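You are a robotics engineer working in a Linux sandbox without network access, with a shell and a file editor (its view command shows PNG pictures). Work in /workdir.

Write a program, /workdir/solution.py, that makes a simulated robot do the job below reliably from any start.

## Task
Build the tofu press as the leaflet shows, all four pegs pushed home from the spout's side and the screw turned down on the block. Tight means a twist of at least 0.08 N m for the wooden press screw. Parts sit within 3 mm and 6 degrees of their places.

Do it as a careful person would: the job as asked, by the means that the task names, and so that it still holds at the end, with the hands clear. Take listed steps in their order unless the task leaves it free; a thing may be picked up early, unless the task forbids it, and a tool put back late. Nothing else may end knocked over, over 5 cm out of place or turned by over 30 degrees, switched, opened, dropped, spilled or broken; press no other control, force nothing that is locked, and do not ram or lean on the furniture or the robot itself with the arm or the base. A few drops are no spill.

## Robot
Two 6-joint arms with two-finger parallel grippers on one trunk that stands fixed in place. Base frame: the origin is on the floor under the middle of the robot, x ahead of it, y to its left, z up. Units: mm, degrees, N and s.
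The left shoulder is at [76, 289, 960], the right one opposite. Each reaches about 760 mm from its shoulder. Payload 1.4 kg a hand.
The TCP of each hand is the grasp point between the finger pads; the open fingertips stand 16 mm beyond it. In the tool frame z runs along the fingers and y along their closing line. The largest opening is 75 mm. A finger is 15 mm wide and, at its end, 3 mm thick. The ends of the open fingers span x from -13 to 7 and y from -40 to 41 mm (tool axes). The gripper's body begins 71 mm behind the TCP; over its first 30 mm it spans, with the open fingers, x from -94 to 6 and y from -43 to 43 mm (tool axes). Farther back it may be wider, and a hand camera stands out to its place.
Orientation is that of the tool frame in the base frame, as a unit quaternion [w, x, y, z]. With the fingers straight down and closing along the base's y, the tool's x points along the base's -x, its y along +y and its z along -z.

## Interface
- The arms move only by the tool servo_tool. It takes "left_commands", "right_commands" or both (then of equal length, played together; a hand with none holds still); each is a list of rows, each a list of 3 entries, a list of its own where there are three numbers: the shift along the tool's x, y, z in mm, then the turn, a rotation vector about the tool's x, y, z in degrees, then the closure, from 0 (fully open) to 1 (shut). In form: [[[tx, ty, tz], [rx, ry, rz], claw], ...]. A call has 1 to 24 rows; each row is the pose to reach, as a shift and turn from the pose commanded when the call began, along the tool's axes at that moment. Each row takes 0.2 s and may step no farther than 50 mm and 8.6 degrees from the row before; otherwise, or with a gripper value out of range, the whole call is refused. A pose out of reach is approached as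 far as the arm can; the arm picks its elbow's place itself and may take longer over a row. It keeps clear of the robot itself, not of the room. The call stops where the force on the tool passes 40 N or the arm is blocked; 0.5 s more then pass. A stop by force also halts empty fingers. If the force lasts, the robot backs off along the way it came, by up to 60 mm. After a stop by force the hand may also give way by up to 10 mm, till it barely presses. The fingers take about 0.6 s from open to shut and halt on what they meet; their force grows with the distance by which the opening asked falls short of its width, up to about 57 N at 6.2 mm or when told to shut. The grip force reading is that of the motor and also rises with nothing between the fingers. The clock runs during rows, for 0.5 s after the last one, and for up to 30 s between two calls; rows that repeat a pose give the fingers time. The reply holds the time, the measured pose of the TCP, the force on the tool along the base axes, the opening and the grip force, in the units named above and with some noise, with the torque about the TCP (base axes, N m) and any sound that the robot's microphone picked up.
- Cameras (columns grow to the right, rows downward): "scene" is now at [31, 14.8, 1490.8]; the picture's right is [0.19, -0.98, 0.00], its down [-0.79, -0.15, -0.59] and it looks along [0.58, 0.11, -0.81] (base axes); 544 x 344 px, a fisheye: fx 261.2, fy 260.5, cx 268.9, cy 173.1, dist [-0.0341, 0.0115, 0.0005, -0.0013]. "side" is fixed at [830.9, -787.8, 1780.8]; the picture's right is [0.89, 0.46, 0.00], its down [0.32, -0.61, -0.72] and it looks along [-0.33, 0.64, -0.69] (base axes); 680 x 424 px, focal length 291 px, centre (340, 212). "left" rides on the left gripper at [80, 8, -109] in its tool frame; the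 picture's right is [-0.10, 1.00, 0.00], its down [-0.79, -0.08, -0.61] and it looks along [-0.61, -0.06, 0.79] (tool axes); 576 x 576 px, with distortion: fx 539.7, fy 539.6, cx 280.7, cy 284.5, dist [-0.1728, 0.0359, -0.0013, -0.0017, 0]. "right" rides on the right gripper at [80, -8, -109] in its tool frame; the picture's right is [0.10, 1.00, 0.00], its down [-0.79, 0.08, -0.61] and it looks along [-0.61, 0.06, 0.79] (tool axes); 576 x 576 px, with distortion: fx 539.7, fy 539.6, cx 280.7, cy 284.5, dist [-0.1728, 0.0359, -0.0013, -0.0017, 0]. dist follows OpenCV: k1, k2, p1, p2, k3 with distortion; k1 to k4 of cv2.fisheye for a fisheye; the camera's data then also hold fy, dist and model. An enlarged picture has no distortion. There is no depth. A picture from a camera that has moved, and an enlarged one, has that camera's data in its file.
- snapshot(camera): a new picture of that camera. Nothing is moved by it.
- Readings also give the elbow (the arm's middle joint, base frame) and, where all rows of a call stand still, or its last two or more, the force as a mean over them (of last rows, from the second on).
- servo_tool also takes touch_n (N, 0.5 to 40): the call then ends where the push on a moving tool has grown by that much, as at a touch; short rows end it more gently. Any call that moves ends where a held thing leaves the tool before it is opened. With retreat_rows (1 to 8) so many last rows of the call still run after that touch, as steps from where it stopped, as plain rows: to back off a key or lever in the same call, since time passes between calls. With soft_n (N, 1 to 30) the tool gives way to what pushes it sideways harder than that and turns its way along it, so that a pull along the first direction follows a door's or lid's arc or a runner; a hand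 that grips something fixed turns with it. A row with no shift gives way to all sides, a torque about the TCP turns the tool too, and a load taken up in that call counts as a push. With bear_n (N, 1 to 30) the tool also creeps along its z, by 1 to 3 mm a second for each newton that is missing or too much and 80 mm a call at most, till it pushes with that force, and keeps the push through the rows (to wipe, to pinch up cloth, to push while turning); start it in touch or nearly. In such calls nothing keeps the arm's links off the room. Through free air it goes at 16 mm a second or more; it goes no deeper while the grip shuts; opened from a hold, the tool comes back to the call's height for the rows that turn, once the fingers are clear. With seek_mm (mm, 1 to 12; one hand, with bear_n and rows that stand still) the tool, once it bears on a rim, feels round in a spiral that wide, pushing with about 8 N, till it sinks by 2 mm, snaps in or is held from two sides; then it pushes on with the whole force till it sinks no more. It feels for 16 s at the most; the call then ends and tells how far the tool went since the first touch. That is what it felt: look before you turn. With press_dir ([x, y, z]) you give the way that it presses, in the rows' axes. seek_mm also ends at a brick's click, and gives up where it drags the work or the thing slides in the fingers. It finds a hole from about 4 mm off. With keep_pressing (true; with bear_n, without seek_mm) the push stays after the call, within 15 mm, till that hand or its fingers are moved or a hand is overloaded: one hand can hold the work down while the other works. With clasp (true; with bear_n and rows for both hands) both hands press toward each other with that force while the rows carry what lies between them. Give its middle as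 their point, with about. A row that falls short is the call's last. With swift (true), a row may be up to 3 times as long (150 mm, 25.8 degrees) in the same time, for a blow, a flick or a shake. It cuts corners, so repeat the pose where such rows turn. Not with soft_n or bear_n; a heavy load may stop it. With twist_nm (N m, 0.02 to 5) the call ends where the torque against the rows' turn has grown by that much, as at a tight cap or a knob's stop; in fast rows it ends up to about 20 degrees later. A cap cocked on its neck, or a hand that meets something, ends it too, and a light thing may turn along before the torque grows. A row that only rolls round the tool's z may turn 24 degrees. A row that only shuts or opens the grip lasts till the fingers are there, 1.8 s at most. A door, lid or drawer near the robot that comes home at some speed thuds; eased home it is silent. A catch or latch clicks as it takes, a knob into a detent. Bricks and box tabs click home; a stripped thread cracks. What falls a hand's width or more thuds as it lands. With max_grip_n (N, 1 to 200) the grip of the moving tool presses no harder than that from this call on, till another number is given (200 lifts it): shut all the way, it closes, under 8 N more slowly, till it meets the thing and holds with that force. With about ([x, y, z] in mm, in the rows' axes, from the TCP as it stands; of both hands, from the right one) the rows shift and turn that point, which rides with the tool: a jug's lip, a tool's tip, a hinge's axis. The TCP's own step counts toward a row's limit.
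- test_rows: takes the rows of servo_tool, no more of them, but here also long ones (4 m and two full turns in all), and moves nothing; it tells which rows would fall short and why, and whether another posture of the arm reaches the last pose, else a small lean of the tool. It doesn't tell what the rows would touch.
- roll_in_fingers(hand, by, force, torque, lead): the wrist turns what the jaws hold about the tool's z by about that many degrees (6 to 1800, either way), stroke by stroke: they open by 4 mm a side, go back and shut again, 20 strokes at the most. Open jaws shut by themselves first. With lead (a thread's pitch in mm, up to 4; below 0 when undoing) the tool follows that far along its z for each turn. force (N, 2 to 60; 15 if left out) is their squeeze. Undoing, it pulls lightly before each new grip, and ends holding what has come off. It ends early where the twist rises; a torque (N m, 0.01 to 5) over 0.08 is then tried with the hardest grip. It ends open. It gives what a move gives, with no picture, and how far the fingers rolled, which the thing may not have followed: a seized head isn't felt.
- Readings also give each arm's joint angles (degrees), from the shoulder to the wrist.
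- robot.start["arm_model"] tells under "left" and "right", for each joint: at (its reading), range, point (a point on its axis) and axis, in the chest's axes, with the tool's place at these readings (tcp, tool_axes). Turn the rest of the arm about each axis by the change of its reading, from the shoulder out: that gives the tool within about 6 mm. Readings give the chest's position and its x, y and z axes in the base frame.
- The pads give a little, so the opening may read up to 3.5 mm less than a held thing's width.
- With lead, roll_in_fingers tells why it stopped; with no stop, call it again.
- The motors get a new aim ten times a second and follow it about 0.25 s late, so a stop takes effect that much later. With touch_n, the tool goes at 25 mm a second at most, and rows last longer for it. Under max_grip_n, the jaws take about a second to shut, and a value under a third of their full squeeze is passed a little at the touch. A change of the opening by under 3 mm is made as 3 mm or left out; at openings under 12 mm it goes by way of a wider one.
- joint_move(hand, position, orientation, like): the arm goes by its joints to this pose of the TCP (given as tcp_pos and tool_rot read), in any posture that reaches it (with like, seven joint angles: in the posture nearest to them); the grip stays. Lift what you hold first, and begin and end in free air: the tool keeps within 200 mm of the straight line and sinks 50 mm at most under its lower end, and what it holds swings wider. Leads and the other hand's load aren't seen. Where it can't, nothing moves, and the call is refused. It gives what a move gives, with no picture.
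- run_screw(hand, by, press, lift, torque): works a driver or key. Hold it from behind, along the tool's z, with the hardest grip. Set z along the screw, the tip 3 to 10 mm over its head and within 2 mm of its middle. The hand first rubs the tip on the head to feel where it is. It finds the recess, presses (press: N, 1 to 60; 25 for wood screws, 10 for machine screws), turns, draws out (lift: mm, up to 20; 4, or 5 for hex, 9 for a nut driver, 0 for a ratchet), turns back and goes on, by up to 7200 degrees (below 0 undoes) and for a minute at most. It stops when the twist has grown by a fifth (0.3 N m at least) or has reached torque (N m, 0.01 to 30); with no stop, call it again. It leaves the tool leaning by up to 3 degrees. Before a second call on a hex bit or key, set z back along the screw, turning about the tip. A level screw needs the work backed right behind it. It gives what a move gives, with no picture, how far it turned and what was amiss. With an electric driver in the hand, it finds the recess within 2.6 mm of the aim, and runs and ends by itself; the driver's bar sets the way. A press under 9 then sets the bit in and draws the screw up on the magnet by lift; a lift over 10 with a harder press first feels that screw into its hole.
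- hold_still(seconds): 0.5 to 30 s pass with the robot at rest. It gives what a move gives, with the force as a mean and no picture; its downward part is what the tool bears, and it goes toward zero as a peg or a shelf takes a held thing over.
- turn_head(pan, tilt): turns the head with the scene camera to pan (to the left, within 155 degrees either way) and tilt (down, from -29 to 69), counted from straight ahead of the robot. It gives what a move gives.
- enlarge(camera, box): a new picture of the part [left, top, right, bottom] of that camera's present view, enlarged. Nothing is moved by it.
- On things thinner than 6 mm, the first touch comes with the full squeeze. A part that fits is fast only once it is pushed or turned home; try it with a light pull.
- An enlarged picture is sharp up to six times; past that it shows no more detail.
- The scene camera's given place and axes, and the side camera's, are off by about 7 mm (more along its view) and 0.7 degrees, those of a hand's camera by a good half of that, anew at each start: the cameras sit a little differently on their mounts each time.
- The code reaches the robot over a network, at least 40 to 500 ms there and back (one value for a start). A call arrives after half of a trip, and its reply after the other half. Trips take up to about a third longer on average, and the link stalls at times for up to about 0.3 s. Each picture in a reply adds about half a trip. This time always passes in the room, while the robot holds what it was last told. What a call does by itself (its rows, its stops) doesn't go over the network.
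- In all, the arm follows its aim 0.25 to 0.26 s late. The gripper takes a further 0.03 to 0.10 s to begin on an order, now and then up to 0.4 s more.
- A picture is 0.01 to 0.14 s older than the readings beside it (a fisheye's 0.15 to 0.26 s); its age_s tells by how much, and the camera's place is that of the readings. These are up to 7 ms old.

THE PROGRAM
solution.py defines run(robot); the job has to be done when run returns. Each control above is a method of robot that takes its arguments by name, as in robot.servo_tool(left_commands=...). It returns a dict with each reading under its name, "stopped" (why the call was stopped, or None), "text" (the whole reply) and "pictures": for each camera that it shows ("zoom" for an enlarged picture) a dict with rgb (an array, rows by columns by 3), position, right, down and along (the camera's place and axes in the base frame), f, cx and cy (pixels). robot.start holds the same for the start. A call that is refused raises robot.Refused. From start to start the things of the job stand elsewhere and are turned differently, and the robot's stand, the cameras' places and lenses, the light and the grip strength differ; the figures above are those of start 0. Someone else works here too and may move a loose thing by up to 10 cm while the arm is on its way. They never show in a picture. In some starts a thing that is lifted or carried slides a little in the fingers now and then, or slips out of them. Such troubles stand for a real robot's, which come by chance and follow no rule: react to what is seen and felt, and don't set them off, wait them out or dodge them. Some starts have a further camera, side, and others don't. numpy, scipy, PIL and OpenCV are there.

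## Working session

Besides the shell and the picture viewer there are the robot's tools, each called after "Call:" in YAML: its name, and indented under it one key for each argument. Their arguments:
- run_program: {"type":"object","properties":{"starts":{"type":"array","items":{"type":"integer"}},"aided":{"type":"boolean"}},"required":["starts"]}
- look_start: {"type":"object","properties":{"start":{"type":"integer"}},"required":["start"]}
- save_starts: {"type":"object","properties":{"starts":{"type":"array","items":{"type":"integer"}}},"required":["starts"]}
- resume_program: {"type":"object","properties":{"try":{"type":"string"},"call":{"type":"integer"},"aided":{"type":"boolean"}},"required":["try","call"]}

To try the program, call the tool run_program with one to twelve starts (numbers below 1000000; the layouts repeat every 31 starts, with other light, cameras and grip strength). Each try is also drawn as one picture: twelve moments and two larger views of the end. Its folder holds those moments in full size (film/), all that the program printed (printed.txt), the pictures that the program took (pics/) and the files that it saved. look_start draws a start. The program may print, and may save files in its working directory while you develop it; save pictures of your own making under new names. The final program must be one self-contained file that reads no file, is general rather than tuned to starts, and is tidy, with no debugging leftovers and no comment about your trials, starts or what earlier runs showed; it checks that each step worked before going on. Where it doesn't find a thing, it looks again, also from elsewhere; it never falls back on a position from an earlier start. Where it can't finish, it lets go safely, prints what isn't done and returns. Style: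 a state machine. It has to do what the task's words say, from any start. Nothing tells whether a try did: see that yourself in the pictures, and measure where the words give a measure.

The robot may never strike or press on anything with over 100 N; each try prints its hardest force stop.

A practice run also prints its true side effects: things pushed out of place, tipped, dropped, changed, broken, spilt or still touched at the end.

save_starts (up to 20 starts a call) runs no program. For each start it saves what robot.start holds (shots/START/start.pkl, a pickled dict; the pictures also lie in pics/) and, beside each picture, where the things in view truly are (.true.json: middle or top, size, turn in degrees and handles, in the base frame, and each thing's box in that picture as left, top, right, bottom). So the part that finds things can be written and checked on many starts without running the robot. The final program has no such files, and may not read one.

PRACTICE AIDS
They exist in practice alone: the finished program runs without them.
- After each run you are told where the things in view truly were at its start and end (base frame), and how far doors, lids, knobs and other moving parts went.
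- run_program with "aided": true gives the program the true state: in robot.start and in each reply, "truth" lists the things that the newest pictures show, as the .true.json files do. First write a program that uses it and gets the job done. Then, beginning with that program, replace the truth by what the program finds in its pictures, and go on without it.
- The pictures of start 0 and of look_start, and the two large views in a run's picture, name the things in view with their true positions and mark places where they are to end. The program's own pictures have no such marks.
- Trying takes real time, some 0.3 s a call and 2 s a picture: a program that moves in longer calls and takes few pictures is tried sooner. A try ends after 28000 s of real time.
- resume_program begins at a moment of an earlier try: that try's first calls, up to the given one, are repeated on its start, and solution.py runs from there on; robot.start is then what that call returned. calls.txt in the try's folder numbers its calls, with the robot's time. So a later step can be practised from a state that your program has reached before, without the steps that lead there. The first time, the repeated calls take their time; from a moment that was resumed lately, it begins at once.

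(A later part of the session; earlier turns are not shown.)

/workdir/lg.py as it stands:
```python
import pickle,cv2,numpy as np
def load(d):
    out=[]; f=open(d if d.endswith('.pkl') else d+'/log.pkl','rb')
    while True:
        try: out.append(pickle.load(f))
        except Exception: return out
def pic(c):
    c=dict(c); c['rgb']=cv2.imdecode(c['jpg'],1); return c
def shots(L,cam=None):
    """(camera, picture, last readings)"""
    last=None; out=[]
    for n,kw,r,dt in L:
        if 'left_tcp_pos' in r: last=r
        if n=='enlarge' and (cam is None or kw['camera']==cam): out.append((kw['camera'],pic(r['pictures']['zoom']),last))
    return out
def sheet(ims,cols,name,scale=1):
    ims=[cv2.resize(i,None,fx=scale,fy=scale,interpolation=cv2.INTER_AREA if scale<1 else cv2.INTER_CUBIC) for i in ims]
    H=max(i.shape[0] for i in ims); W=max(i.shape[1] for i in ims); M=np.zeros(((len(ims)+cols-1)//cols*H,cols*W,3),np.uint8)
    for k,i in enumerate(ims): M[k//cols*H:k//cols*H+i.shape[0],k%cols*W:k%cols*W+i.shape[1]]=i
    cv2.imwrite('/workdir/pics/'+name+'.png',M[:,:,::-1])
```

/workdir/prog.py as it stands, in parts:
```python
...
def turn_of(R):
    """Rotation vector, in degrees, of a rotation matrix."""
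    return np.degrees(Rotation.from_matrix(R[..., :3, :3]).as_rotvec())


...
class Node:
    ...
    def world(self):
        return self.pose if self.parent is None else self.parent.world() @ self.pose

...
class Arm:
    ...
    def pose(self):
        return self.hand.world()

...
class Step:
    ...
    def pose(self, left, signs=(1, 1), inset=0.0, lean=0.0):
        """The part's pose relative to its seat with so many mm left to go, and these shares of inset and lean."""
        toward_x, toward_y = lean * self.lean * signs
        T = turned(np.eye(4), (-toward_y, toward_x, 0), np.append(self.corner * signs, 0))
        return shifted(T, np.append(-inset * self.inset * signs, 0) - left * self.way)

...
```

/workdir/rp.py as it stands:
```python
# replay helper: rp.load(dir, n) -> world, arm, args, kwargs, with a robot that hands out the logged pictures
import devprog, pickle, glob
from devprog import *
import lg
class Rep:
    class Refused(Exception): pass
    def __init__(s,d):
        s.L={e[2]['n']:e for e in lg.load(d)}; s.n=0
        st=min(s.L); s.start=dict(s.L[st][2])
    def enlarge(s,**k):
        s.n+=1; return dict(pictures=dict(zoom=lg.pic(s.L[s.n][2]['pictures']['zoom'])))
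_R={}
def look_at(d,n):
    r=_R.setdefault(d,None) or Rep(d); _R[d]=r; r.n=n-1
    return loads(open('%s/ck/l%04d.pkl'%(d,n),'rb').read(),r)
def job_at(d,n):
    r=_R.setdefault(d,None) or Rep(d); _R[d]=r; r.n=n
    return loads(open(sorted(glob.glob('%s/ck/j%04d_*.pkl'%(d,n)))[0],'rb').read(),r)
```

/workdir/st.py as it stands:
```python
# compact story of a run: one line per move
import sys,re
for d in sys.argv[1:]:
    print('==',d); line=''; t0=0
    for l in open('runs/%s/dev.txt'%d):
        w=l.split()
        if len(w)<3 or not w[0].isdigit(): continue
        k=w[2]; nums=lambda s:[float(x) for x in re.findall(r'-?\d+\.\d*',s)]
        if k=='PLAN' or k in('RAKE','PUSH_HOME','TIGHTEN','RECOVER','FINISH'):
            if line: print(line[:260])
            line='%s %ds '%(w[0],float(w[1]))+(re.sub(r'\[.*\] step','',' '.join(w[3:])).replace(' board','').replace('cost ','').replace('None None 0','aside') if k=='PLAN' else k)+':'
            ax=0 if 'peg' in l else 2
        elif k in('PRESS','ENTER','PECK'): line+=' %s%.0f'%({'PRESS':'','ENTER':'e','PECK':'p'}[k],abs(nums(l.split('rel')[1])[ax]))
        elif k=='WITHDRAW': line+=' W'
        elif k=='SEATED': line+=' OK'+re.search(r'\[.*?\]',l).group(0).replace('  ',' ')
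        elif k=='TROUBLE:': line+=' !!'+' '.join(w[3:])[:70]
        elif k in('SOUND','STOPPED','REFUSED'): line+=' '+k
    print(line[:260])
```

Call:
run_program:
  starts: [62,63,66,68,71,72,73,74,76,78,79,80]
  aided: true

```text
start 62: the program ran to its end; ended at 1702 s after 1067 calls; force stops 0; side effects: none; picture: runs/020_start62/film.png
truly, at the start (base frame, mm): tofu press base middle [585.0, -87.0, 771.0], turned -84.0 degrees; long side board middle [665.0, 234.0, 781.0], turned -89.0 degrees; long side board middle [610.0, 233.0, 781.0], turned -89.0 degrees; short end board middle [555.0, 277.0, 777.0], turned -89.0 degrees; short end board middle [500.0, 277.0, 777.0], turned -89.0 degrees; slatted drain grate middle [393.0, -369.0, 755.0], turned -92.0 degrees; press lid middle [496.0, -372.0, 776.0], turned -92.0 degrees; round pressure block middle [412.0, 44.0, 753.0], turned 95.0 degrees; press upright middle [641.0, -378.0, 757.0], turned -2.0 degrees; press upright middle [579.0, -376.0, 757.0], turned -2.0 degrees; cross beam middle [503.0, -504.0, 758.0], turned -2.0 degrees; locking peg middle [419.0, 333.0, 755.0], turned -89.0 degrees; locking peg middle [420.0, 289.0, 755.0], turned -89.0 degrees; locking peg middle [420.0, 245.0, 755.0], turned -89.0 degrees; locking peg middle [421.0, 201.0, 755.0], turned -89.0 degrees; wooden press screw middle [416.0, -93.0, 749.0], turned -92.0 degrees
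truly, at the end (base frame, mm): tofu press base middle [453.0, -81.0, 771.0], turned -91.0 degrees; long side board middle [418.0, -80.0, 795.0], turned -91.0 degrees; long side board middle [510.0, -82.0, 795.0], turned -91.0 degrees; short end board middle [465.0, -10.0, 799.0], turned -1.0 degrees; short end board middle [462.0, -152.0, 799.0], turned -1.0 degrees; slatted drain grate middle [463.0, -81.0, 777.0], turned -91.0 degrees; press lid middle [463.0, -79.0, 814.0], turned 89.0 degrees; round pressure block middle [463.0, -79.0, 848.0], turned 164.0 degrees; press upright middle [461.0, -206.0, 840.0], turned 89.0 degrees; press upright middle [466.0, 44.0, 840.0], turned 89.0 degrees; cross beam middle [464.0, -80.0, 881.0], turned 89.0 degrees; locking peg middle [456.0, -205.0, 896.0], turned -92.0 degrees; locking peg middle [460.0, 45.0, 785.0], turned -91.0 degrees; locking peg middle [460.0, 45.0, 896.0], turned -91.0 degrees; locking peg middle [456.0, -205.0, 785.0], turned -91.0 degrees; wooden press screw middle [464.0, -80.0, 894.0], turned 49.0 degrees
fit: the base is not where it was expected
fit: test drop
The press is built and its screw is tight.
steps 15 troubles 2 calls 1067 clock 1701.6 cpu 173

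start 63: the program ran to its end; ended at 1682 s after 1053 calls; force stops 0; side effects: none; picture: runs/020_start63/film.png
truly, at the start (base frame, mm): tofu press base middle [538.0, -38.0, 771.0], turned -91.0 degrees; long side board middle [613.0, 288.0, 781.0], turned -88.0 degrees; long side board middle [558.0, 286.0, 781.0], turned -88.0 degrees; short end board middle [501.0, 329.0, 777.0], turned -88.0 degrees; short end board middle [446.0, 327.0, 777.0], turned -88.0 degrees; slatted drain grate middle [357.0, -336.0, 755.0], turned -88.0 degrees; press lid middle [460.0, -332.0, 776.0], turned -88.0 degrees; round pressure block middle [479.0, 186.0, 760.0], turned -167.0 degrees; press upright middle [605.0, -328.0, 757.0], turned 2.0 degrees; press upright middle [543.0, -331.0, 757.0], turned 2.0 degrees; cross beam middle [475.0, -463.0, 758.0], turned 2.0 degrees; locking peg middle [364.0, 380.0, 755.0], turned -88.0 degrees; locking peg middle [366.0, 336.0, 755.0], turned -88.0 degrees; locking peg middle [368.0, 292.0, 755.0], turned -88.0 degrees; locking peg middle [370.0, 248.0, 755.0], turned -88.0 degrees; wooden press screw middle [337.0, -92.0, 749.0], turned -141.0 degrees
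truly, at the end (base frame, mm): tofu press base middle [442.0, -61.0, 771.0], turned -90.0 degrees; long side board middle [499.0, -61.0, 795.0], turned -89.0 degrees; long side board middle [407.0, -62.0, 795.0], turned -90.0 degrees; short end board middle [452.0, 10.0, 799.0], turned 1.0 degrees; short end board middle [454.0, -133.0, 799.0], turned -179.0 degrees; slatted drain grate middle [453.0, -60.0, 777.0], turned 91.0 degrees; press lid middle [454.0, -63.0, 814.0], turned 91.0 degrees; round pressure block middle [454.0, -62.0, 848.0], turned -117.0 degrees; press upright middle [453.0, -187.0, 840.0], turned 90.0 degrees; press upright middle [452.0, 64.0, 840.0], turned 90.0 degrees; cross beam middle [453.0, -61.0, 881.0], turned 90.0 degrees; locking peg middle [447.0, -187.0, 785.0], turned -89.0 degrees; locking peg middle [446.0, 63.0, 785.0], turned -90.0 degrees; locking peg middle [448.0, -186.0, 896.0], turned -90.0 degrees; locking peg middle [446.0, 64.0, 896.0], turned -89.0 degrees; wooden press screw middle [453.0, -61.0, 894.0], turned 70.0 degrees
fit: test drop
fit: the end board does not go in
The press is built and its screw is tight.
steps 15 troubles 2 calls 1053 clock 1681.1 cpu 201

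start 66: the program ran to its end; ended at 433 s after 224 calls; force stops 0; side effects: none; picture: runs/020_start66/film.png
truly, at the start (base frame, mm): tofu press base middle [594.0, 14.0, 771.0], turned -93.0 degrees; long side board middle [661.0, 338.0, 781.0], turned -90.0 degrees; long side board middle [606.0, 338.0, 781.0], turned -90.0 degrees; short end board middle [552.0, 384.0, 777.0], turned -90.0 degrees; short end board middle [497.0, 384.0, 777.0], turned -90.0 degrees; slatted drain grate middle [384.0, -101.0, 748.0], turned -109.0 degrees; press lid middle [512.0, -277.0, 776.0], turned -94.0 degrees; round pressure block middle [419.0, 153.0, 753.0], turned 17.0 degrees; press upright middle [656.0, -289.0, 757.0], turned -4.0 degrees; press upright middle [594.0, -285.0, 757.0], turned -4.0 degrees; cross beam middle [512.0, -409.0, 758.0], turned -4.0 degrees; locking peg middle [417.0, 441.0, 755.0], turned -90.0 degrees; locking peg middle [417.0, 397.0, 755.0], turned -90.0 degrees; locking peg middle [417.0, 353.0, 755.0], turned -90.0 degrees; locking peg middle [416.0, 309.0, 755.0], turned -90.0 degrees; wooden press screw middle [423.0, 68.0, 749.0], turned 87.0 degrees
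truly, at the end (base frame, mm): tofu press base middle [454.0, 35.0, 771.0], turned -94.0 degrees; long side board middle [420.0, 38.0, 795.0], turned -94.0 degrees; long side board middle [511.0, 32.0, 795.0], turned -94.0 degrees; short end board middle [529.0, 383.0, 767.0], turned -90.0 degrees; short end board middle [460.0, -36.0, 799.0], turned 176.0 degrees; slatted drain grate middle [419.0, -525.0, 748.0], turned 90.0 degrees; press lid middle [512.0, -277.0, 776.0], turned -94.0 degrees; round pressure block middle [414.0, 517.0, 753.0], turned -73.0 degrees; press upright middle [656.0, -289.0, 757.0], turned -4.0 degrees; press upright middle [594.0, -285.0, 757.0], turned -4.0 degrees; cross beam middle [512.0, -409.0, 758.0], turned -4.0 degrees; locking peg middle [417.0, 441.0, 755.0], turned -90.0 degrees; locking peg middle [417.0, 397.0, 755.0], turned -90.0 degrees; locking peg middle [417.0, 353.0, 755.0], turned -90.0 degrees; locking peg middle [416.0, 309.0, 755.0], turned -90.0 degrees; wooden press screw middle [438.0, 564.0, 749.0], turned -150.0 degrees
fit: test drop
choose: the end board is out of reach
choose: the end board is out of reach
choose: the end board is out of reach
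choose: the end board is out of reach
choose: the end board is out of reach
choose: the end board is out of reach
Not done: end board not fitted, grate not fitted, lid not fitted, block not fitted, upright not fitted, upright not fitted, peg not fitted, peg not fitted, beam not fitted, peg not fitted, peg not fitted, screw not fitted, screw not tight
steps 3 troubles 7 calls 224 clock 348.7 cpu 125

start 68: the program ran to its end; ended at 1866 s after 1219 calls; force stops 0; side effects: none; picture: runs/020_start68/film.png
truly, at the start (base frame, mm): tofu press base middle [469.0, -140.0, 771.0], turned -90.0 degrees; long side board middle [570.0, 175.0, 781.0], turned -90.0 degrees; long side board middle [515.0, 175.0, 781.0], turned -90.0 degrees; short end board middle [460.0, 220.0, 777.0], turned -90.0 degrees; short end board middle [405.0, 220.0, 777.0], turned -90.0 degrees; slatted drain grate middle [288.0, -226.0, 748.0], turned -178.0 degrees; press lid middle [415.0, -421.0, 776.0], turned -87.0 degrees; round pressure block middle [430.0, 92.0, 760.0], turned -90.0 degrees; press upright middle [560.0, -415.0, 757.0], turned 3.0 degrees; press upright middle [498.0, -418.0, 757.0], turned 3.0 degrees; cross beam middle [433.0, -552.0, 758.0], turned 3.0 degrees; locking peg middle [325.0, 277.0, 755.0], turned -90.0 degrees; locking peg middle [325.0, 233.0, 755.0], turned -90.0 degrees; locking peg middle [325.0, 189.0, 755.0], turned -90.0 degrees; locking peg middle [325.0, 145.0, 755.0], turned -90.0 degrees; wooden press screw middle [476.0, 380.0, 749.0], turned -38.0 degrees
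truly, at the end (base frame, mm): tofu press base middle [476.0, -141.0, 771.0], turned -88.0 degrees; long side board middle [442.0, -141.0, 795.0], turned -88.0 degrees; long side board middle [535.0, -137.0, 795.0], turned -88.0 degrees; short end board middle [486.0, -69.0, 799.0], turned 2.0 degrees; short end board middle [492.0, -211.0, 799.0], turned -178.0 degrees; slatted drain grate middle [490.0, -141.0, 777.0], turned -88.0 degrees; press lid middle [490.0, -139.0, 814.0], turned 92.0 degrees; round pressure block middle [490.0, -139.0, 848.0], turned -48.0 degrees; press upright middle [493.0, -265.0, 840.0], turned 92.0 degrees; press upright middle [482.0, -15.0, 840.0], turned 92.0 degrees; cross beam middle [488.0, -139.0, 881.0], turned 92.0 degrees; locking peg middle [476.0, -15.0, 896.0], turned -88.0 degrees; locking peg middle [476.0, -16.0, 785.0], turned -87.0 degrees; locking peg middle [487.0, -265.0, 896.0], turned -90.0 degrees; locking peg middle [487.0, -265.0, 785.0], turned -88.0 degrees; wooden press screw middle [488.0, -139.0, 894.0], turned 72.0 degrees
fit: the end board does not go in
lay_down: test drop
The press is built and its screw is tight.
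steps 15 troubles 2 calls 1219 clock 1865.8 cpu 200

start 71: the program ran to its end; ended at 491 s after 281 calls; force stops 0; side effects: none; picture: runs/020_start71/film.png
truly, at the start (base frame, mm): tofu press base middle [563.0, -50.0, 771.0], turned -90.0 degrees; long side board middle [657.0, 273.0, 781.0], turned -90.0 degrees; long side board middle [602.0, 273.0, 781.0], turned -90.0 degrees; short end board middle [547.0, 318.0, 777.0], turned -90.0 degrees; short end board middle [492.0, 318.0, 777.0], turned -90.0 degrees; slatted drain grate middle [412.0, -340.0, 755.0], turned -86.0 degrees; press lid middle [514.0, -333.0, 776.0], turned -86.0 degrees; round pressure block middle [527.0, 179.0, 760.0], turned 10.0 degrees; press upright middle [659.0, -326.0, 757.0], turned 4.0 degrees; press upright middle [597.0, -330.0, 757.0], turned 4.0 degrees; cross beam middle [533.0, -464.0, 758.0], turned 4.0 degrees; locking peg middle [412.0, 375.0, 755.0], turned -90.0 degrees; locking peg middle [412.0, 331.0, 755.0], turned -90.0 degrees; locking peg middle [412.0, 287.0, 755.0], turned -90.0 degrees; locking peg middle [412.0, 243.0, 755.0], turned -90.0 degrees; wooden press screw middle [394.0, 68.0, 749.0], turned -1.0 degrees
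truly, at the end (base frame, mm): tofu press base middle [440.0, -54.0, 771.0], turned -89.0 degrees; long side board middle [405.0, -55.0, 795.0], turned -89.0 degrees; long side board middle [497.0, -52.0, 795.0], turned -89.0 degrees; short end board middle [486.0, 318.0, 767.0], turned -90.0 degrees; short end board middle [453.0, -125.0, 799.0], turned -179.0 degrees; slatted drain grate middle [412.0, -340.0, 755.0], turned -86.0 degrees; press lid middle [514.0, -333.0, 776.0], turned -86.0 degrees; round pressure block middle [491.0, 180.0, 760.0], turned 12.0 degrees; press upright middle [659.0, -326.0, 757.0], turned 4.0 degrees; press upright middle [597.0, -330.0, 757.0], turned 4.0 degrees; cross beam middle [533.0, -464.0, 758.0], turned 4.0 degrees; locking peg middle [369.0, 371.0, 755.0], turned -88.0 degrees; locking peg middle [371.0, 328.0, 755.0], turned -88.0 degrees; locking peg middle [372.0, 284.0, 755.0], turned -88.0 degrees; locking peg middle [374.0, 240.0, 755.0], turned -88.0 degrees; wooden press screw middle [400.0, 468.0, 749.0], turned -149.0 degrees
fit: the end board does not go in
fit: test drop
choose: the end board is out of reach
choose: the end board is out of reach
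choose: the end board is out of reach
choose: the end board is out of reach
choose: the end board is out of reach
Not done: end board not fitted, grate not fitted, lid not fitted, block not fitted, upright not fitted, upright not fitted, peg not fitted, peg not fitted, beam not fitted, peg not fitted, peg not fitted, screw not fitted, screw not tight
steps 3 troubles 7 calls 281 clock 431.1 cpu 131

start 72: the program ran to its end; ended at 1497 s after 995 calls; force stops 0; side effects: none; picture: runs/020_start72/film.png
truly, at the start (base frame, mm): tofu press base middle [501.0, -33.0, 771.0], turned -86.0 degrees; long side board middle [620.0, 275.0, 781.0], turned -90.0 degrees; long side board middle [565.0, 275.0, 781.0], turned -90.0 degrees; short end board middle [510.0, 320.0, 777.0], turned -90.0 degrees; short end board middle [455.0, 320.0, 777.0], turned -90.0 degrees; slatted drain grate middle [356.0, -327.0, 755.0], turned -90.0 degrees; press lid middle [459.0, -326.0, 776.0], turned -90.0 degrees; round pressure block middle [294.0, 172.0, 753.0], turned -22.0 degrees; press upright middle [604.0, -327.0, 757.0], turned 0.0 degrees; press upright middle [542.0, -327.0, 757.0], turned 0.0 degrees; cross beam middle [471.0, -458.0, 758.0], turned 0.0 degrees; locking peg middle [375.0, 377.0, 755.0], turned -90.0 degrees; locking peg middle [375.0, 333.0, 755.0], turned -90.0 degrees; locking peg middle [375.0, 289.0, 755.0], turned -90.0 degrees; locking peg middle [375.0, 245.0, 755.0], turned -90.0 degrees; wooden press screw middle [337.0, -6.0, 749.0], turned -12.0 degrees
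truly, at the end (base frame, mm): tofu press base middle [452.0, -64.0, 771.0], turned -90.0 degrees; long side board middle [418.0, -65.0, 795.0], turned -90.0 degrees; long side board middle [511.0, -65.0, 795.0], turned -90.0 degrees; short end board middle [464.0, 7.0, 799.0], turned 0.0 degrees; short end board middle [465.0, -136.0, 799.0], turned -180.0 degrees; slatted drain grate middle [464.0, -66.0, 777.0], turned -90.0 degrees; press lid middle [465.0, -64.0, 814.0], turned -90.0 degrees; round pressure block middle [465.0, -64.0, 848.0], turned -142.0 degrees; press upright middle [463.0, -189.0, 840.0], turned 90.0 degrees; press upright middle [464.0, 61.0, 840.0], turned 90.0 degrees; cross beam middle [464.0, -64.0, 881.0], turned 90.0 degrees; locking peg middle [458.0, -189.0, 785.0], turned -90.0 degrees; locking peg middle [458.0, 61.0, 896.0], turned -90.0 degrees; locking peg middle [458.0, -189.0, 896.0], turned -91.0 degrees; locking peg middle [458.0, 61.0, 785.0], turned -90.0 degrees; wooden press screw middle [464.0, -64.0, 894.0], turned 90.0 degrees
fit: test drop
The press is built and its screw is tight.
steps 15 troubles 1 calls 995 clock 1496.7 cpu 159

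start 73: the program ran to its end; ended at 1957 s after 1000 calls; force stops 0; side effects: none; picture: runs/020_start73/film.png
truly, at the start (base frame, mm): tofu press base middle [535.0, -89.0, 771.0], turned -88.0 degrees; long side board middle [620.0, 225.0, 781.0], turned -90.0 degrees; long side board middle [565.0, 225.0, 781.0], turned -90.0 degrees; short end board middle [510.0, 270.0, 777.0], turned -90.0 degrees; short end board middle [455.0, 270.0, 777.0], turned -90.0 degrees; slatted drain grate middle [349.0, -371.0, 755.0], turned -88.0 degrees; press lid middle [452.0, -368.0, 776.0], turned -88.0 degrees; round pressure block middle [355.0, -51.0, 753.0], turned 73.0 degrees; press upright middle [597.0, -365.0, 757.0], turned 2.0 degrees; press upright middle [535.0, -367.0, 757.0], turned 2.0 degrees; cross beam middle [466.0, -499.0, 758.0], turned 2.0 degrees; locking peg middle [375.0, 327.0, 755.0], turned -90.0 degrees; locking peg middle [375.0, 283.0, 755.0], turned -90.0 degrees; locking peg middle [375.0, 239.0, 755.0], turned -90.0 degrees; locking peg middle [375.0, 195.0, 755.0], turned -90.0 degrees; wooden press screw middle [288.0, 120.0, 749.0], turned -117.0 degrees
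truly, at the end (base frame, mm): tofu press base middle [453.0, -91.0, 771.0], turned -90.0 degrees; long side board middle [418.0, -91.0, 795.0], turned -90.0 degrees; long side board middle [511.0, -92.0, 795.0], turned -90.0 degrees; short end board middle [463.0, -162.0, 799.0], turned 0.0 degrees; short end board middle [464.0, -20.0, 799.0], turned 0.0 degrees; slatted drain grate middle [464.0, -91.0, 777.0], turned -90.0 degrees; press lid middle [463.0, -90.0, 814.0], turned -90.0 degrees; round pressure block middle [462.0, -90.0, 848.0], turned -37.0 degrees; press upright middle [464.0, -217.0, 840.0], turned 90.0 degrees; press upright middle [465.0, 34.0, 840.0], turned 90.0 degrees; cross beam middle [465.0, -91.0, 881.0], turned 90.0 degrees; locking peg middle [459.0, 34.0, 896.0], turned -90.0 degrees; locking peg middle [459.0, 34.0, 785.0], turned -90.0 degrees; locking peg middle [458.0, -216.0, 896.0], turned -91.0 degrees; locking peg middle [458.0, -216.0, 785.0], turned -90.0 degrees; wooden press screw middle [465.0, -91.0, 894.0], turned 89.0 degrees
The press is built and its screw is tight.
steps 15 troubles 0 calls 1000 clock 1955.4 cpu 155

start 74: the program ran to its end; ended at 1646 s after 1041 calls; force stops 0; side effects: none; picture: runs/020_start74/film.png
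truly, at the start (base frame, mm): tofu press base middle [508.0, 17.0, 771.0], turned -93.0 degrees; long side board middle [620.0, 325.0, 781.0], turned -90.0 degrees; long side board middle [565.0, 325.0, 781.0], turned -90.0 degrees; short end board middle [510.0, 370.0, 777.0], turned -90.0 degrees; short end board middle [455.0, 370.0, 777.0], turned -90.0 degrees; slatted drain grate middle [361.0, -270.0, 755.0], turned -95.0 degrees; press lid middle [464.0, -279.0, 776.0], turned -95.0 degrees; round pressure block middle [344.0, 136.0, 753.0], turned -13.0 degrees; press upright middle [608.0, -293.0, 757.0], turned -5.0 degrees; press upright middle [546.0, -288.0, 757.0], turned -5.0 degrees; cross beam middle [462.0, -411.0, 758.0], turned -5.0 degrees; locking peg middle [375.0, 427.0, 755.0], turned -90.0 degrees; locking peg middle [375.0, 383.0, 755.0], turned -90.0 degrees; locking peg middle [375.0, 339.0, 755.0], turned -90.0 degrees; locking peg middle [375.0, 295.0, 755.0], turned -90.0 degrees; wooden press screw middle [349.0, 46.0, 749.0], turned 72.0 degrees
truly, at the end (base frame, mm): tofu press base middle [450.0, 18.0, 771.0], turned -94.0 degrees; long side board middle [415.0, 20.0, 795.0], turned -94.0 degrees; long side board middle [507.0, 13.0, 795.0], turned -94.0 degrees; short end board middle [467.0, 88.0, 799.0], turned -4.0 degrees; short end board middle [456.0, -55.0, 799.0], turned 176.0 degrees; slatted drain grate middle [461.0, 17.0, 777.0], turned -94.0 degrees; press lid middle [460.0, 16.0, 814.0], turned -94.0 degrees; round pressure block middle [461.0, 16.0, 848.0], turned 56.0 degrees; press upright middle [451.0, -107.0, 840.0], turned 86.0 degrees; press upright middle [470.0, 142.0, 840.0], turned 86.0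 degrees; cross beam middle [461.0, 18.0, 881.0], turned 86.0 degrees; locking peg middle [446.0, -107.0, 785.0], turned -94.0 degrees; locking peg middle [464.0, 142.0, 785.0], turned -94.0 degrees; locking peg middle [446.0, -106.0, 896.0], turned -94.0 degrees; locking peg middle [464.0, 143.0, 896.0], turned -94.0 degrees; wooden press screw middle [461.0, 18.0, 894.0], turned 126.0 degrees
fit: the right arm was stopped: stopped in row 6 (right hand): the held thing left the tool; the commanded pose is now the measured one
fit: test drop
The press is built and its screw is tight.
steps 15 troubles 2 calls 1041 clock 1645.7 cpu 153

start 76: the program ran to its end; ended at 1598 s after 982 calls; force stops 0; side effects: none; picture: runs/020_start76/film.png
truly, at the start (base frame, mm): tofu press base middle [536.0, -38.0, 771.0], turned -92.0 degrees; long side board middle [610.0, 273.0, 781.0], turned -94.0 degrees; long side board middle [555.0, 277.0, 781.0], turned -94.0 degrees; short end board middle [503.0, 325.0, 777.0], turned -94.0 degrees; short end board middle [448.0, 329.0, 777.0], turned -94.0 degrees; slatted drain grate middle [361.0, -324.0, 755.0], turned -88.0 degrees; press lid middle [464.0, -321.0, 776.0], turned -88.0 degrees; round pressure block middle [330.0, 56.0, 753.0], turned -78.0 degrees; press upright middle [609.0, -319.0, 757.0], turned 2.0 degrees; press upright middle [547.0, -321.0, 757.0], turned 2.0 degrees; cross beam middle [478.0, -453.0, 758.0], turned 2.0 degrees; locking peg middle [372.0, 391.0, 755.0], turned -94.0 degrees; locking peg middle [369.0, 347.0, 755.0], turned -94.0 degrees; locking peg middle [366.0, 303.0, 755.0], turned -94.0 degrees; locking peg middle [363.0, 259.0, 755.0], turned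 -94.0 degrees; wooden press screw middle [344.0, -107.0, 749.0], turned -165.0 degrees
truly, at the end (base frame, mm): tofu press base middle [455.0, -62.0, 771.0], turned -93.0 degrees; long side board middle [421.0, -61.0, 795.0], turned -93.0 degrees; long side board middle [513.0, -65.0, 795.0], turned -93.0 degrees; short end board middle [470.0, 8.0, 799.0], turned 177.0 degrees; short end board middle [462.0, -134.0, 799.0], turned 177.0 degrees; slatted drain grate middle [466.0, -63.0, 777.0], turned 87.0 degrees; press lid middle [466.0, -64.0, 814.0], turned -93.0 degrees; round pressure block middle [466.0, -64.0, 848.0], turned -22.0 degrees; press upright middle [459.0, -187.0, 840.0], turned 87.0 degrees; press upright middle [473.0, 62.0, 840.0], turned 87.0 degrees; cross beam middle [467.0, -62.0, 881.0], turned 87.0 degrees; locking peg middle [467.0, 63.0, 896.0], turned -93.0 degrees; locking peg middle [467.0, 62.0, 785.0], turned -93.0 degrees; locking peg middle [454.0, -186.0, 896.0], turned -93.0 degrees; locking peg middle [453.0, -188.0, 785.0], turned -94.0 degrees; wooden press screw middle [467.0, -62.0, 894.0], turned 128.0 degrees
fetch: the block is not where it was expected
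fit: test drop
The press is built and its screw is tight.
steps 15 troubles 2 calls 982 clock 1597.2 cpu 167

start 78: the program ran to its end; ended at 1520 s after 982 calls; force stops 0; side effects: none; picture: runs/020_start78/film.png
truly, at the start (base frame, mm): tofu press base middle [536.0, -35.0, 771.0], turned -86.0 degrees; long side board middle [620.0, 275.0, 781.0], turned -90.0 degrees; long side board middle [565.0, 275.0, 781.0], turned -90.0 degrees; short end board middle [510.0, 320.0, 777.0], turned -90.0 degrees; short end board middle [455.0, 320.0, 777.0], turned -90.0 degrees; slatted drain grate middle [357.0, -364.0, 755.0], turned -80.0 degrees; press lid middle [456.0, -337.0, 776.0], turned -89.0 degrees; round pressure block middle [360.0, -51.0, 753.0], turned -78.0 degrees; press upright middle [601.0, -338.0, 757.0], turned 1.0 degrees; press upright middle [539.0, -339.0, 757.0], turned 1.0 degrees; cross beam middle [467.0, -469.0, 758.0], turned 1.0 degrees; locking peg middle [375.0, 377.0, 755.0], turned -90.0 degrees; locking peg middle [375.0, 333.0, 755.0], turned -90.0 degrees; locking peg middle [375.0, 289.0, 755.0], turned -90.0 degrees; locking peg middle [375.0, 245.0, 755.0], turned -90.0 degrees; wooden press screw middle [277.0, 373.0, 749.0], turned 85.0 degrees
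truly, at the end (base frame, mm): tofu press base middle [449.0, -55.0, 771.0], turned -93.0 degrees; long side board middle [414.0, -53.0, 795.0], turned -92.0 degrees; long side board middle [506.0, -57.0, 795.0], turned -93.0 degrees; short end board middle [463.0, 16.0, 799.0], turned -2.0 degrees; short end board middle [456.0, -127.0, 799.0], turned 177.0 degrees; slatted drain grate middle [460.0, -54.0, 777.0], turned 88.0 degrees; press lid middle [460.0, -56.0, 814.0], turned -92.0 degrees; round pressure block middle [460.0, -56.0, 848.0], turned 180.0 degrees; press upright middle [454.0, -180.0, 840.0], turned 87.0 degrees; press upright middle [465.0, 69.0, 840.0], turned 87.0 degrees; cross beam middle [460.0, -56.0, 881.0], turned 87.0 degrees; locking peg middle [448.0, -180.0, 896.0], turned -93.0 degrees; locking peg middle [459.0, 69.0, 785.0], turned -92.0 degrees; locking peg middle [460.0, 69.0, 896.0], turned -93.0 degrees; locking peg middle [448.0, -180.0, 785.0], turned -93.0 degrees; wooden press screw middle [460.0, -56.0, 894.0], turned 67.0 degrees
fetch: the right arm was stopped: stopped in row 6 (right hand): the held thing left the tool; the commanded pose is now the measured one
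The press is built and its screw is tight.
steps 15 troubles 1 calls 982 clock 1519.2 cpu 167

start 79: the program ran to its end; ended at 647 s after 344 calls; force stops 0; side effects: none; picture: runs/020_start79/film.png
truly, at the start (base frame, mm): tofu press base middle [566.0, -43.0, 771.0], turned -88.0 degrees; long side board middle [656.0, 281.0, 781.0], turned -89.0 degrees; long side board middle [601.0, 280.0, 781.0], turned -89.0 degrees; short end board middle [545.0, 324.0, 777.0], turned -89.0 degrees; short end board middle [490.0, 323.0, 777.0], turned -89.0 degrees; slatted drain grate middle [422.0, -315.0, 755.0], turned -90.0 degrees; press lid middle [525.0, -315.0, 776.0], turned -90.0 degrees; round pressure block middle [517.0, 196.0, 760.0], turned -89.0 degrees; press upright middle [670.0, -317.0, 757.0], turned 0.0 degrees; press upright middle [608.0, -317.0, 757.0], turned 0.0 degrees; cross beam middle [535.0, -447.0, 758.0], turned 0.0 degrees; locking peg middle [409.0, 379.0, 755.0], turned -89.0 degrees; locking peg middle [410.0, 335.0, 755.0], turned -89.0 degrees; locking peg middle [411.0, 291.0, 755.0], turned -89.0 degrees; locking peg middle [411.0, 247.0, 755.0], turned -89.0 degrees; wooden press screw middle [385.0, -102.0, 749.0], turned 94.0 degrees
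truly, at the end (base frame, mm): tofu press base middle [447.0, -55.0, 771.0], turned -91.0 degrees; long side board middle [412.0, -55.0, 795.0], turned -91.0 degrees; long side board middle [505.0, -56.0, 795.0], turned -91.0 degrees; short end board middle [459.0, 16.0, 799.0], turned -1.0 degrees; short end board middle [457.0, -127.0, 799.0], turned 179.0 degrees; slatted drain grate middle [457.0, -55.0, 777.0], turned 89.0 degrees; press lid middle [457.0, -57.0, 814.0], turned -91.0 degrees; round pressure block middle [458.0, -57.0, 848.0], turned -59.0 degrees; press upright middle [670.0, -317.0, 757.0], turned 0.0 degrees; press upright middle [460.0, 70.0, 840.0], turned 89.0 degrees; cross beam middle [535.0, -447.0, 758.0], turned 0.0 degrees; locking peg middle [409.0, 379.0, 755.0], turned -89.0 degrees; locking peg middle [410.0, 335.0, 755.0], turned -89.0 degrees; locking peg middle [410.0, 291.0, 755.0], turned -89.0 degrees; locking peg middle [411.0, 247.0, 755.0], turned -89.0 degrees; wooden press screw middle [420.0, -519.0, 749.0], turned -50.0 degrees
fit: test drop
choose: the upright is out of reach
choose: the upright is out of reach
choose: the upright is out of reach
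choose: the upright is out of reach
choose: the upright is out of reach
choose: the upright is out of reach
Not done: upright not fitted, peg not fitted, peg not fitted, beam not fitted, peg not fitted, peg not fitted, screw not fitted, screw not tight
steps 8 troubles 7 calls 344 clock 610.7 cpu 78

start 80: the program ran to its end; ended at 1968 s after 1227 calls; force stops 0; side effects: none; picture: runs/020_start80/film.png
truly, at the start (base frame, mm): tofu press base middle [510.0, -140.0, 771.0], turned -89.0 degrees; long side board middle [612.0, 186.0, 781.0], turned -87.0 degrees; long side board middle [557.0, 183.0, 781.0], turned -87.0 degrees; short end board middle [500.0, 226.0, 777.0], turned -87.0 degrees; short end board middle [445.0, 223.0, 777.0], turned -87.0 degrees; slatted drain grate middle [363.0, -438.0, 755.0], turned -90.0 degrees; press lid middle [466.0, -437.0, 776.0], turned -90.0 degrees; round pressure block middle [476.0, 97.0, 760.0], turned -87.0 degrees; press upright middle [611.0, -438.0, 757.0], turned 0.0 degrees; press upright middle [549.0, -438.0, 757.0], turned 0.0 degrees; cross beam middle [477.0, -569.0, 758.0], turned 0.0 degrees; locking peg middle [363.0, 277.0, 755.0], turned -87.0 degrees; locking peg middle [365.0, 233.0, 755.0], turned -87.0 degrees; locking peg middle [366.0, 189.0, 755.0], turned -87.0 degrees; locking peg middle [368.0, 145.0, 755.0], turned -87.0 degrees; wooden press screw middle [351.0, -269.0, 749.0], turned -1.0 degrees
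truly, at the end (base frame, mm): tofu press base middle [448.0, -142.0, 771.0], turned -90.0 degrees; long side board middle [413.0, -143.0, 795.0], turned -89.0 degrees; long side board middle [506.0, -142.0, 795.0], turned -90.0 degrees; short end board middle [459.0, -71.0, 799.0], turned 0.0 degrees; short end board middle [460.0, -214.0, 799.0], turned -180.0 degrees; slatted drain grate middle [458.0, -142.0, 777.0], turned 91.0 degrees; press lid middle [458.0, -144.0, 814.0], turned 91.0 degrees; round pressure block middle [458.0, -143.0, 848.0], turned 73.0 degrees; press upright middle [460.0, -267.0, 840.0], turned 90.0 degrees; press upright middle [458.0, -17.0, 840.0], turned 90.0 degrees; cross beam middle [460.0, -142.0, 881.0], turned 91.0 degrees; locking peg middle [453.0, -17.0, 896.0], turned -90.0 degrees; locking peg middle [455.0, -267.0, 896.0], turned -90.0 degrees; locking peg middle [453.0, -17.0, 785.0], turned -90.0 degrees; locking peg middle [455.0, -267.0, 785.0], turned -90.0 degrees; wooden press screw middle [460.0, -142.0, 894.0], turned 130.0 degrees
lay_down: test drop
fit: the end board does not go in
fit: the block does not go in
The press is built and its screw is tight.
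steps 15 troubles 3 calls 1227 clock 1967.2 cpu 185
```

```bash
cd /workdir; grep -h "TEST DROP" runs/020_*/dev.txt | cut -c1-80; python st.py 020_start66 020_start71 020_start79 | cut -c1-170 | grep -v "RECOVER\|^$" | head -70; cat tr.py | head -20; cat sh.py
```

```text
 480  792.9 TROUBLE: TEST DROP beam [ 526.6 -460.8  801.5]
  64  121.3 TROUBLE: TEST DROP long board [574.5 276.4 829.9]
 182  337.5 TROUBLE: TEST DROP end board [554.  376.1 821.5]
 481  761.1 TROUBLE: TEST DROP peg [328.2 150.4 866.8]
 233  380.3 TROUBLE: TEST DROP end board [566.1 313.7 821.3]
 267  402.8 TROUBLE: TEST DROP upright [ 541.5 -319.   808.3]
 501  822.4 TROUBLE: TEST DROP peg [394.1 276.2 798.9]
 472  770.6 TROUBLE: TEST DROP peg [367.9 305.  847.6]
 214  414.6 TROUBLE: TEST DROP lid [ 529.4 -303.   860.7]
  34   75.0 TROUBLE: TEST DROP screw [ 353.9 -273.8  792. ]
== 020_start66
21 55s grate right 6.7 w14  aside:
39 92s block left 2.7 w45  aside:
61 140s screw left 6.7 w57  aside:
81 178s base left 1.9 w49  aside:
94 203s long left 1.3 w17  0 (-1, -1) 0: e5 1 OK[0.1 0.5 0.3]
119 238s long left 1.3 w17  1 (-1, -1) 0: e1 1 OK[0.1 0.4 0.6]
146 279s end left 0.2 w12  2 (1, 1) 0: e53 41 24 3 1 OK[-0.5 1.1 0.4]
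172 320s end left 0.2 w12  3 (1, 1) 0: !!TEST DROP end board [554. 376.1 821.5] !!test drop
== 020_start71
21 44s screw left 6.7 w57  aside:
43 90s base left 1.9 w49  aside:
56 115s long left 1.3 w17  0 (1, -1) 0: e9 8 3 1 OK[0.1 0.3 0.4]
87 157s long left 1.5 w17  1 (1, -1) 0: e1 0 OK[ 0.4 -0.2 0.3]
113 193s end left 3.0 w12  2 (1, 1) 0: e56 52 31 28 26 26 28 27 26 28 W !!the end board does not go in
163 270s long right 0.3 w12  0 (-1, -1) 0: e2 0 OK[0.2 0.2 0.4]
189 312s end left 0.8 w12  2 (1, 1) 0: e55 46 29 28 23 12 0 OK[-0.1 -0.  0.5]
220 360s end left 1.6 w12  3 (1, 1) 0: !!TEST DROP end board [566.1 313.7 821.3] !!test drop
245 390s RAKE: !!the end board is out of reach
== 020_start79
21 53s screw right 6.4 w57  aside:
38 91s base left 1.9 w49  aside:
54 127s long left 1.3 w17  0 (1, -1) 0: e9 8 7 7 8 4 3 1 OK[ 0. -0.5 0.4]
90 189s long left 1.4 w17  1 (1, -1) 0: e1 0 OK[ 0.1 -0.5 0.4]
115 232s end left 1.3 w12  2 (1, 1) 0: e54 43 21 1 OK[-0.1 -0.1 0.4]
141 278s end left 0.2 w12  3 (1, 1) 0: e60 51 33 29 29 20 12 0 OK[ 0.2 -0.4 0.9]
175 336s grate right 3.9 w14  4 (-1, -1) 0: e50 40 20 0 OK[-1. -0.4 -0. ]
202 393s lid right 0.1 w20  5 (-1, -1) 0: !!TEST DROP lid [ 529.4 -303. 860.7] !!test drop
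226 427s lid right 0.1 w20  5 (-1, -1) 0: e34 24 6 1 OK[-1.5 -0.3 -0.6]
250 477s block left 1.3 w45  6 (1, 1) 0: e1 1 OK[-0.7 -1.6 -0.2]
274 522s RAKE:
283 546s upright right 3.7 w34  7 (1, -1) 0: e32 22 4 0 OK[ 0.3 -0.4 0.2] !!the upright is out of reach
import sys,lg
d,name=sys.argv[1:3]; a,b=int(sys.argv[3]),int(sys.argv[4]); last=None
for _,kw,r,_ in lg.load('runs/'+d):
    if a<=r['n']<=b and r.get('truth'):
        s=[(t['centre'],t['yaw'],t['tilt']) for t in r['truth'] if name in t['name']]
        if s!=last and s: print(r['n'],' '.join('%d,%d,%d/%d/%d'%(*c,y,t) for c,y,t in s)); last=s
import sys,cv2,lg
d=sys.argv[1]; cols=int(sys.argv[2]); sc=float(sys.argv[3])
import glob
ims=[cv2.imread(sorted(glob.glob('runs/%s/ov/%04d*.jpg'%(d,int(n))))[0])[:,:,::-1] for n in sys.argv[4:]]
ims=[cv2.resize(i,None,fx=576/i.shape[0],fy=576/i.shape[0],interpolation=cv2.INTER_AREA) for i in ims]
lg.sheet(ims,cols,'m',sc)
```

```bash
cd /workdir; ls runs/020_start79/ck | grep ^j | tail -22 | tr '\n' ' '; cat > h1.py <<'E'
from rp import *
import sys
job=job_at('runs/'+sys.argv[1],int(sys.argv[2])); w=job.world; P=job.planner
for p in w.parts:
    if p.name in sys.argv[3:] or 'tray' in p.name: print(p.name,p.known,p.step is not None,p.middle,turn_of(p.world()))
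print(w.table.pose[2,3],[ (a.name,a.stand.pose[:3,3],a.joints.offset) for a in w.arms])
E
python h1.py 020_start79 274 upright; python h1.py 020_start79 314 upright;  grep -n "RAKE" -A14 runs/020_start79/dev.txt | cut -c1-170 | head -30
```

```text
j0261_fit.pkl j0274_choose.pkl j0274_rake.pkl j0283_choose.pkl j0283_fetch.pkl j0294_fit.pkl j0310_choose.pkl j0310_recover.pkl j0318_inspect.pkl j0320_choose.pkl j0320_recover.pkl j0324_inspect.pkl j0326_choose.pkl j0326_recover.pkl j0330_inspect.pkl j0332_choose.pkl j0332_recover.pkl j0336_inspect.pkl j0338_choose.pkl j0338_recover.pkl j0342_inspect.pkl j0344_choose.pkl left tray True False [524.2 294.1 752.7] [-0.4 -0.2  1.2]
right tray True False [ 541.1 -339.8  744.5] [0.1 0.  0.4]
upright True False [ 614.  -304.1  756.3] [ 69.5 -69.1  69.5]
upright True False [ 675.4 -303.1  756.4] [ 69.4 -69.3  69.3]
739.4700454315068 [('left', array([ 71.1, 312.3, 960.1]), array([ 0. ,  1.5, -0.2,  1.9,  0.1,  0.6])), ('right', array([  70.8, -292.1,  958.9]), array([-0.1, -0.1,  0.7,  0.8, -0.3,  0.3]))]
360: 274  522.5 RAKE
361- 276  531.1     move l 27 err [1.7 0.2 0.6] [ 0.5 -0.2 -0.1]  bias [ 0.  -0.1  0.  -0.1  0.   0. ] F [-0.8 -0.3 -1.5]  w 65.1
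362- 277  536.0     move r 19 err [ 0.4 -2.5  0.6] [0.3 0.2 0.1]  bias [ 0.  -0.1  0.1 -0.2  0.1  0.1] F [ 4.3 -1.1  0.6]  w 48.3
363- 278  536.0   look right 0.1s right:61 uprig:76 uprig:75 hand [-0.6  1.6 -2.6][0.2 0.3 0. ] | 
364- 279  538.6     move r 3 err [ 0.6 -0.  -0.4] [ 0.2 -0.2 -0.3]  bias [ 0.  -0.1  0.  -0.1  0.1 -0.1] F [4.4 1.5 1.1]  w 48.3
365- 280  540.5     move r 4 err [-1.2  0.1  1.2] [ 0.   0.1 -0. ]  bias [ 0.   0.  -0.1 -0.1  0.1 -0.1] F [ 1.2  0.1 -0.9]  w 48.3
366- 281  544.2     move r 13 err [-4.9 -1.4 -0.6] [-0.2  1.2 -0.2] push [-0.8 -0.  -0. ] bias [ 0.   0.  -0.1 -0.1  0.1 -0.1] F [ 1.2 -0.6  1.1]  w 48.3
367- 282  546.6     move r 7 err [2.8 1.4 0.3] [-0.  -0.2  0.1]  bias [-0.  -0.1  0.1 -0.1  0.1 -0.1] F [ 1.3 -0.6 -0.2]  w 48.3
368- 283  546.6   look right 0.2s right:85 base:57 beam:80 uprig:74 uprig:84 hand [2.4 0.9 1.5][ 0.1 -0.2  0.2] | uprig[-2.7  0.5 -0.1][-0.   0.   0.1]
369- 283  546.6 CHOOSE
370- 283  546.6 PLAN upright right cost 3.7 w34 [ 499.7 -292.   765.8] [-0.   0.5 -0.9] step 7 (1, -1) 0
371- 283  546.6 FETCH
372- 284  549.2     move r 3 err [1.5 0.3 1.4] [ 0.  -0.1 -0. ]  bias [-0.1 -0.1  0.3 -0.2  0.1 -0.1] F [ 0.3  0.3 -0.2]  w 48.3
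373- 285  555.0     move r 23 err [ 0.1 -2.7  0.3] [-0.2  0.2 -0.1]  bias [ 0.  -0.2  0.4 -0.4  0.  -0.1] F [ 0.4 -0.6 -0.7]  w 54.3
374- 286  555.0   look right 0.1s right:91 uprig:73 hand [-0.3 -1.4 -0.8][ 0.  -0.3 -0.1] | uprig[-2.4 -0.1 -0. ][-0.   0.  -0.2]Traceback (most recent call last):
  File "/workdir/h1.py", line 3, in <module>
    job=job_at('runs/'+sys.argv[1],int(sys.argv[2])); w=job.world; P=job.planner
  File "/workdir/rp.py", line 18, in job_at
    return loads(open(sorted(glob.glob('%s/ck/j%04d_*.pkl'%(d,n)))[0],'rb').read(),r)
                      ~~~~~~~~~~~~~~~~~~~~~~~~~~~~~~~~~~~~~~~~~~~~^^^
IndexError: list index out of range
```

```bash
cd /workdir; ls runs/020_start66/ov/*_s.jpg runs/020_start71/ov/*_s.jpg runs/020_start79/ov/*_s.jpg | tr '\n' ' '; python - <<'E'
import cv2,glob,lg
ims=[cv2.imread(sorted(glob.glob('runs/020_start%d/ov/*_s.jpg'%s))[-1])[:,:,::-1] for s in (66,71,79)]
ims=[ims[0][60:520,200:760],ims[1][60:520,200:760],ims[2][30:490,800:1360]]
lg.sheet(ims,3,'m')
E
```

```text
runs/020_start66/ov/0008_s.jpg runs/020_start66/ov/0192_s.jpg runs/020_start66/ov/0198_s.jpg runs/020_start66/ov/0204_s.jpg runs/020_start66/ov/0210_s.jpg runs/020_start66/ov/0216_s.jpg runs/020_start66/ov/0222_s.jpg runs/020_start71/ov/0008_s.jpg runs/020_start71/ov/0161_s.jpg runs/020_start71/ov/0243_s.jpg runs/020_start71/ov/0261_s.jpg runs/020_start71/ov/0267_s.jpg runs/020_start71/ov/0273_s.jpg runs/020_start71/ov/0279_s.jpg runs/020_start79/ov/0008_s.jpg runs/020_start79/ov/0224_s.jpg runs/020_start79/ov/0318_s.jpg runs/020_start79/ov/0324_s.jpg runs/020_start79/ov/0330_s.jpg runs/020_start79/ov/0336_s.jpg runs/020_start79/ov/0342_s.jpg 
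```

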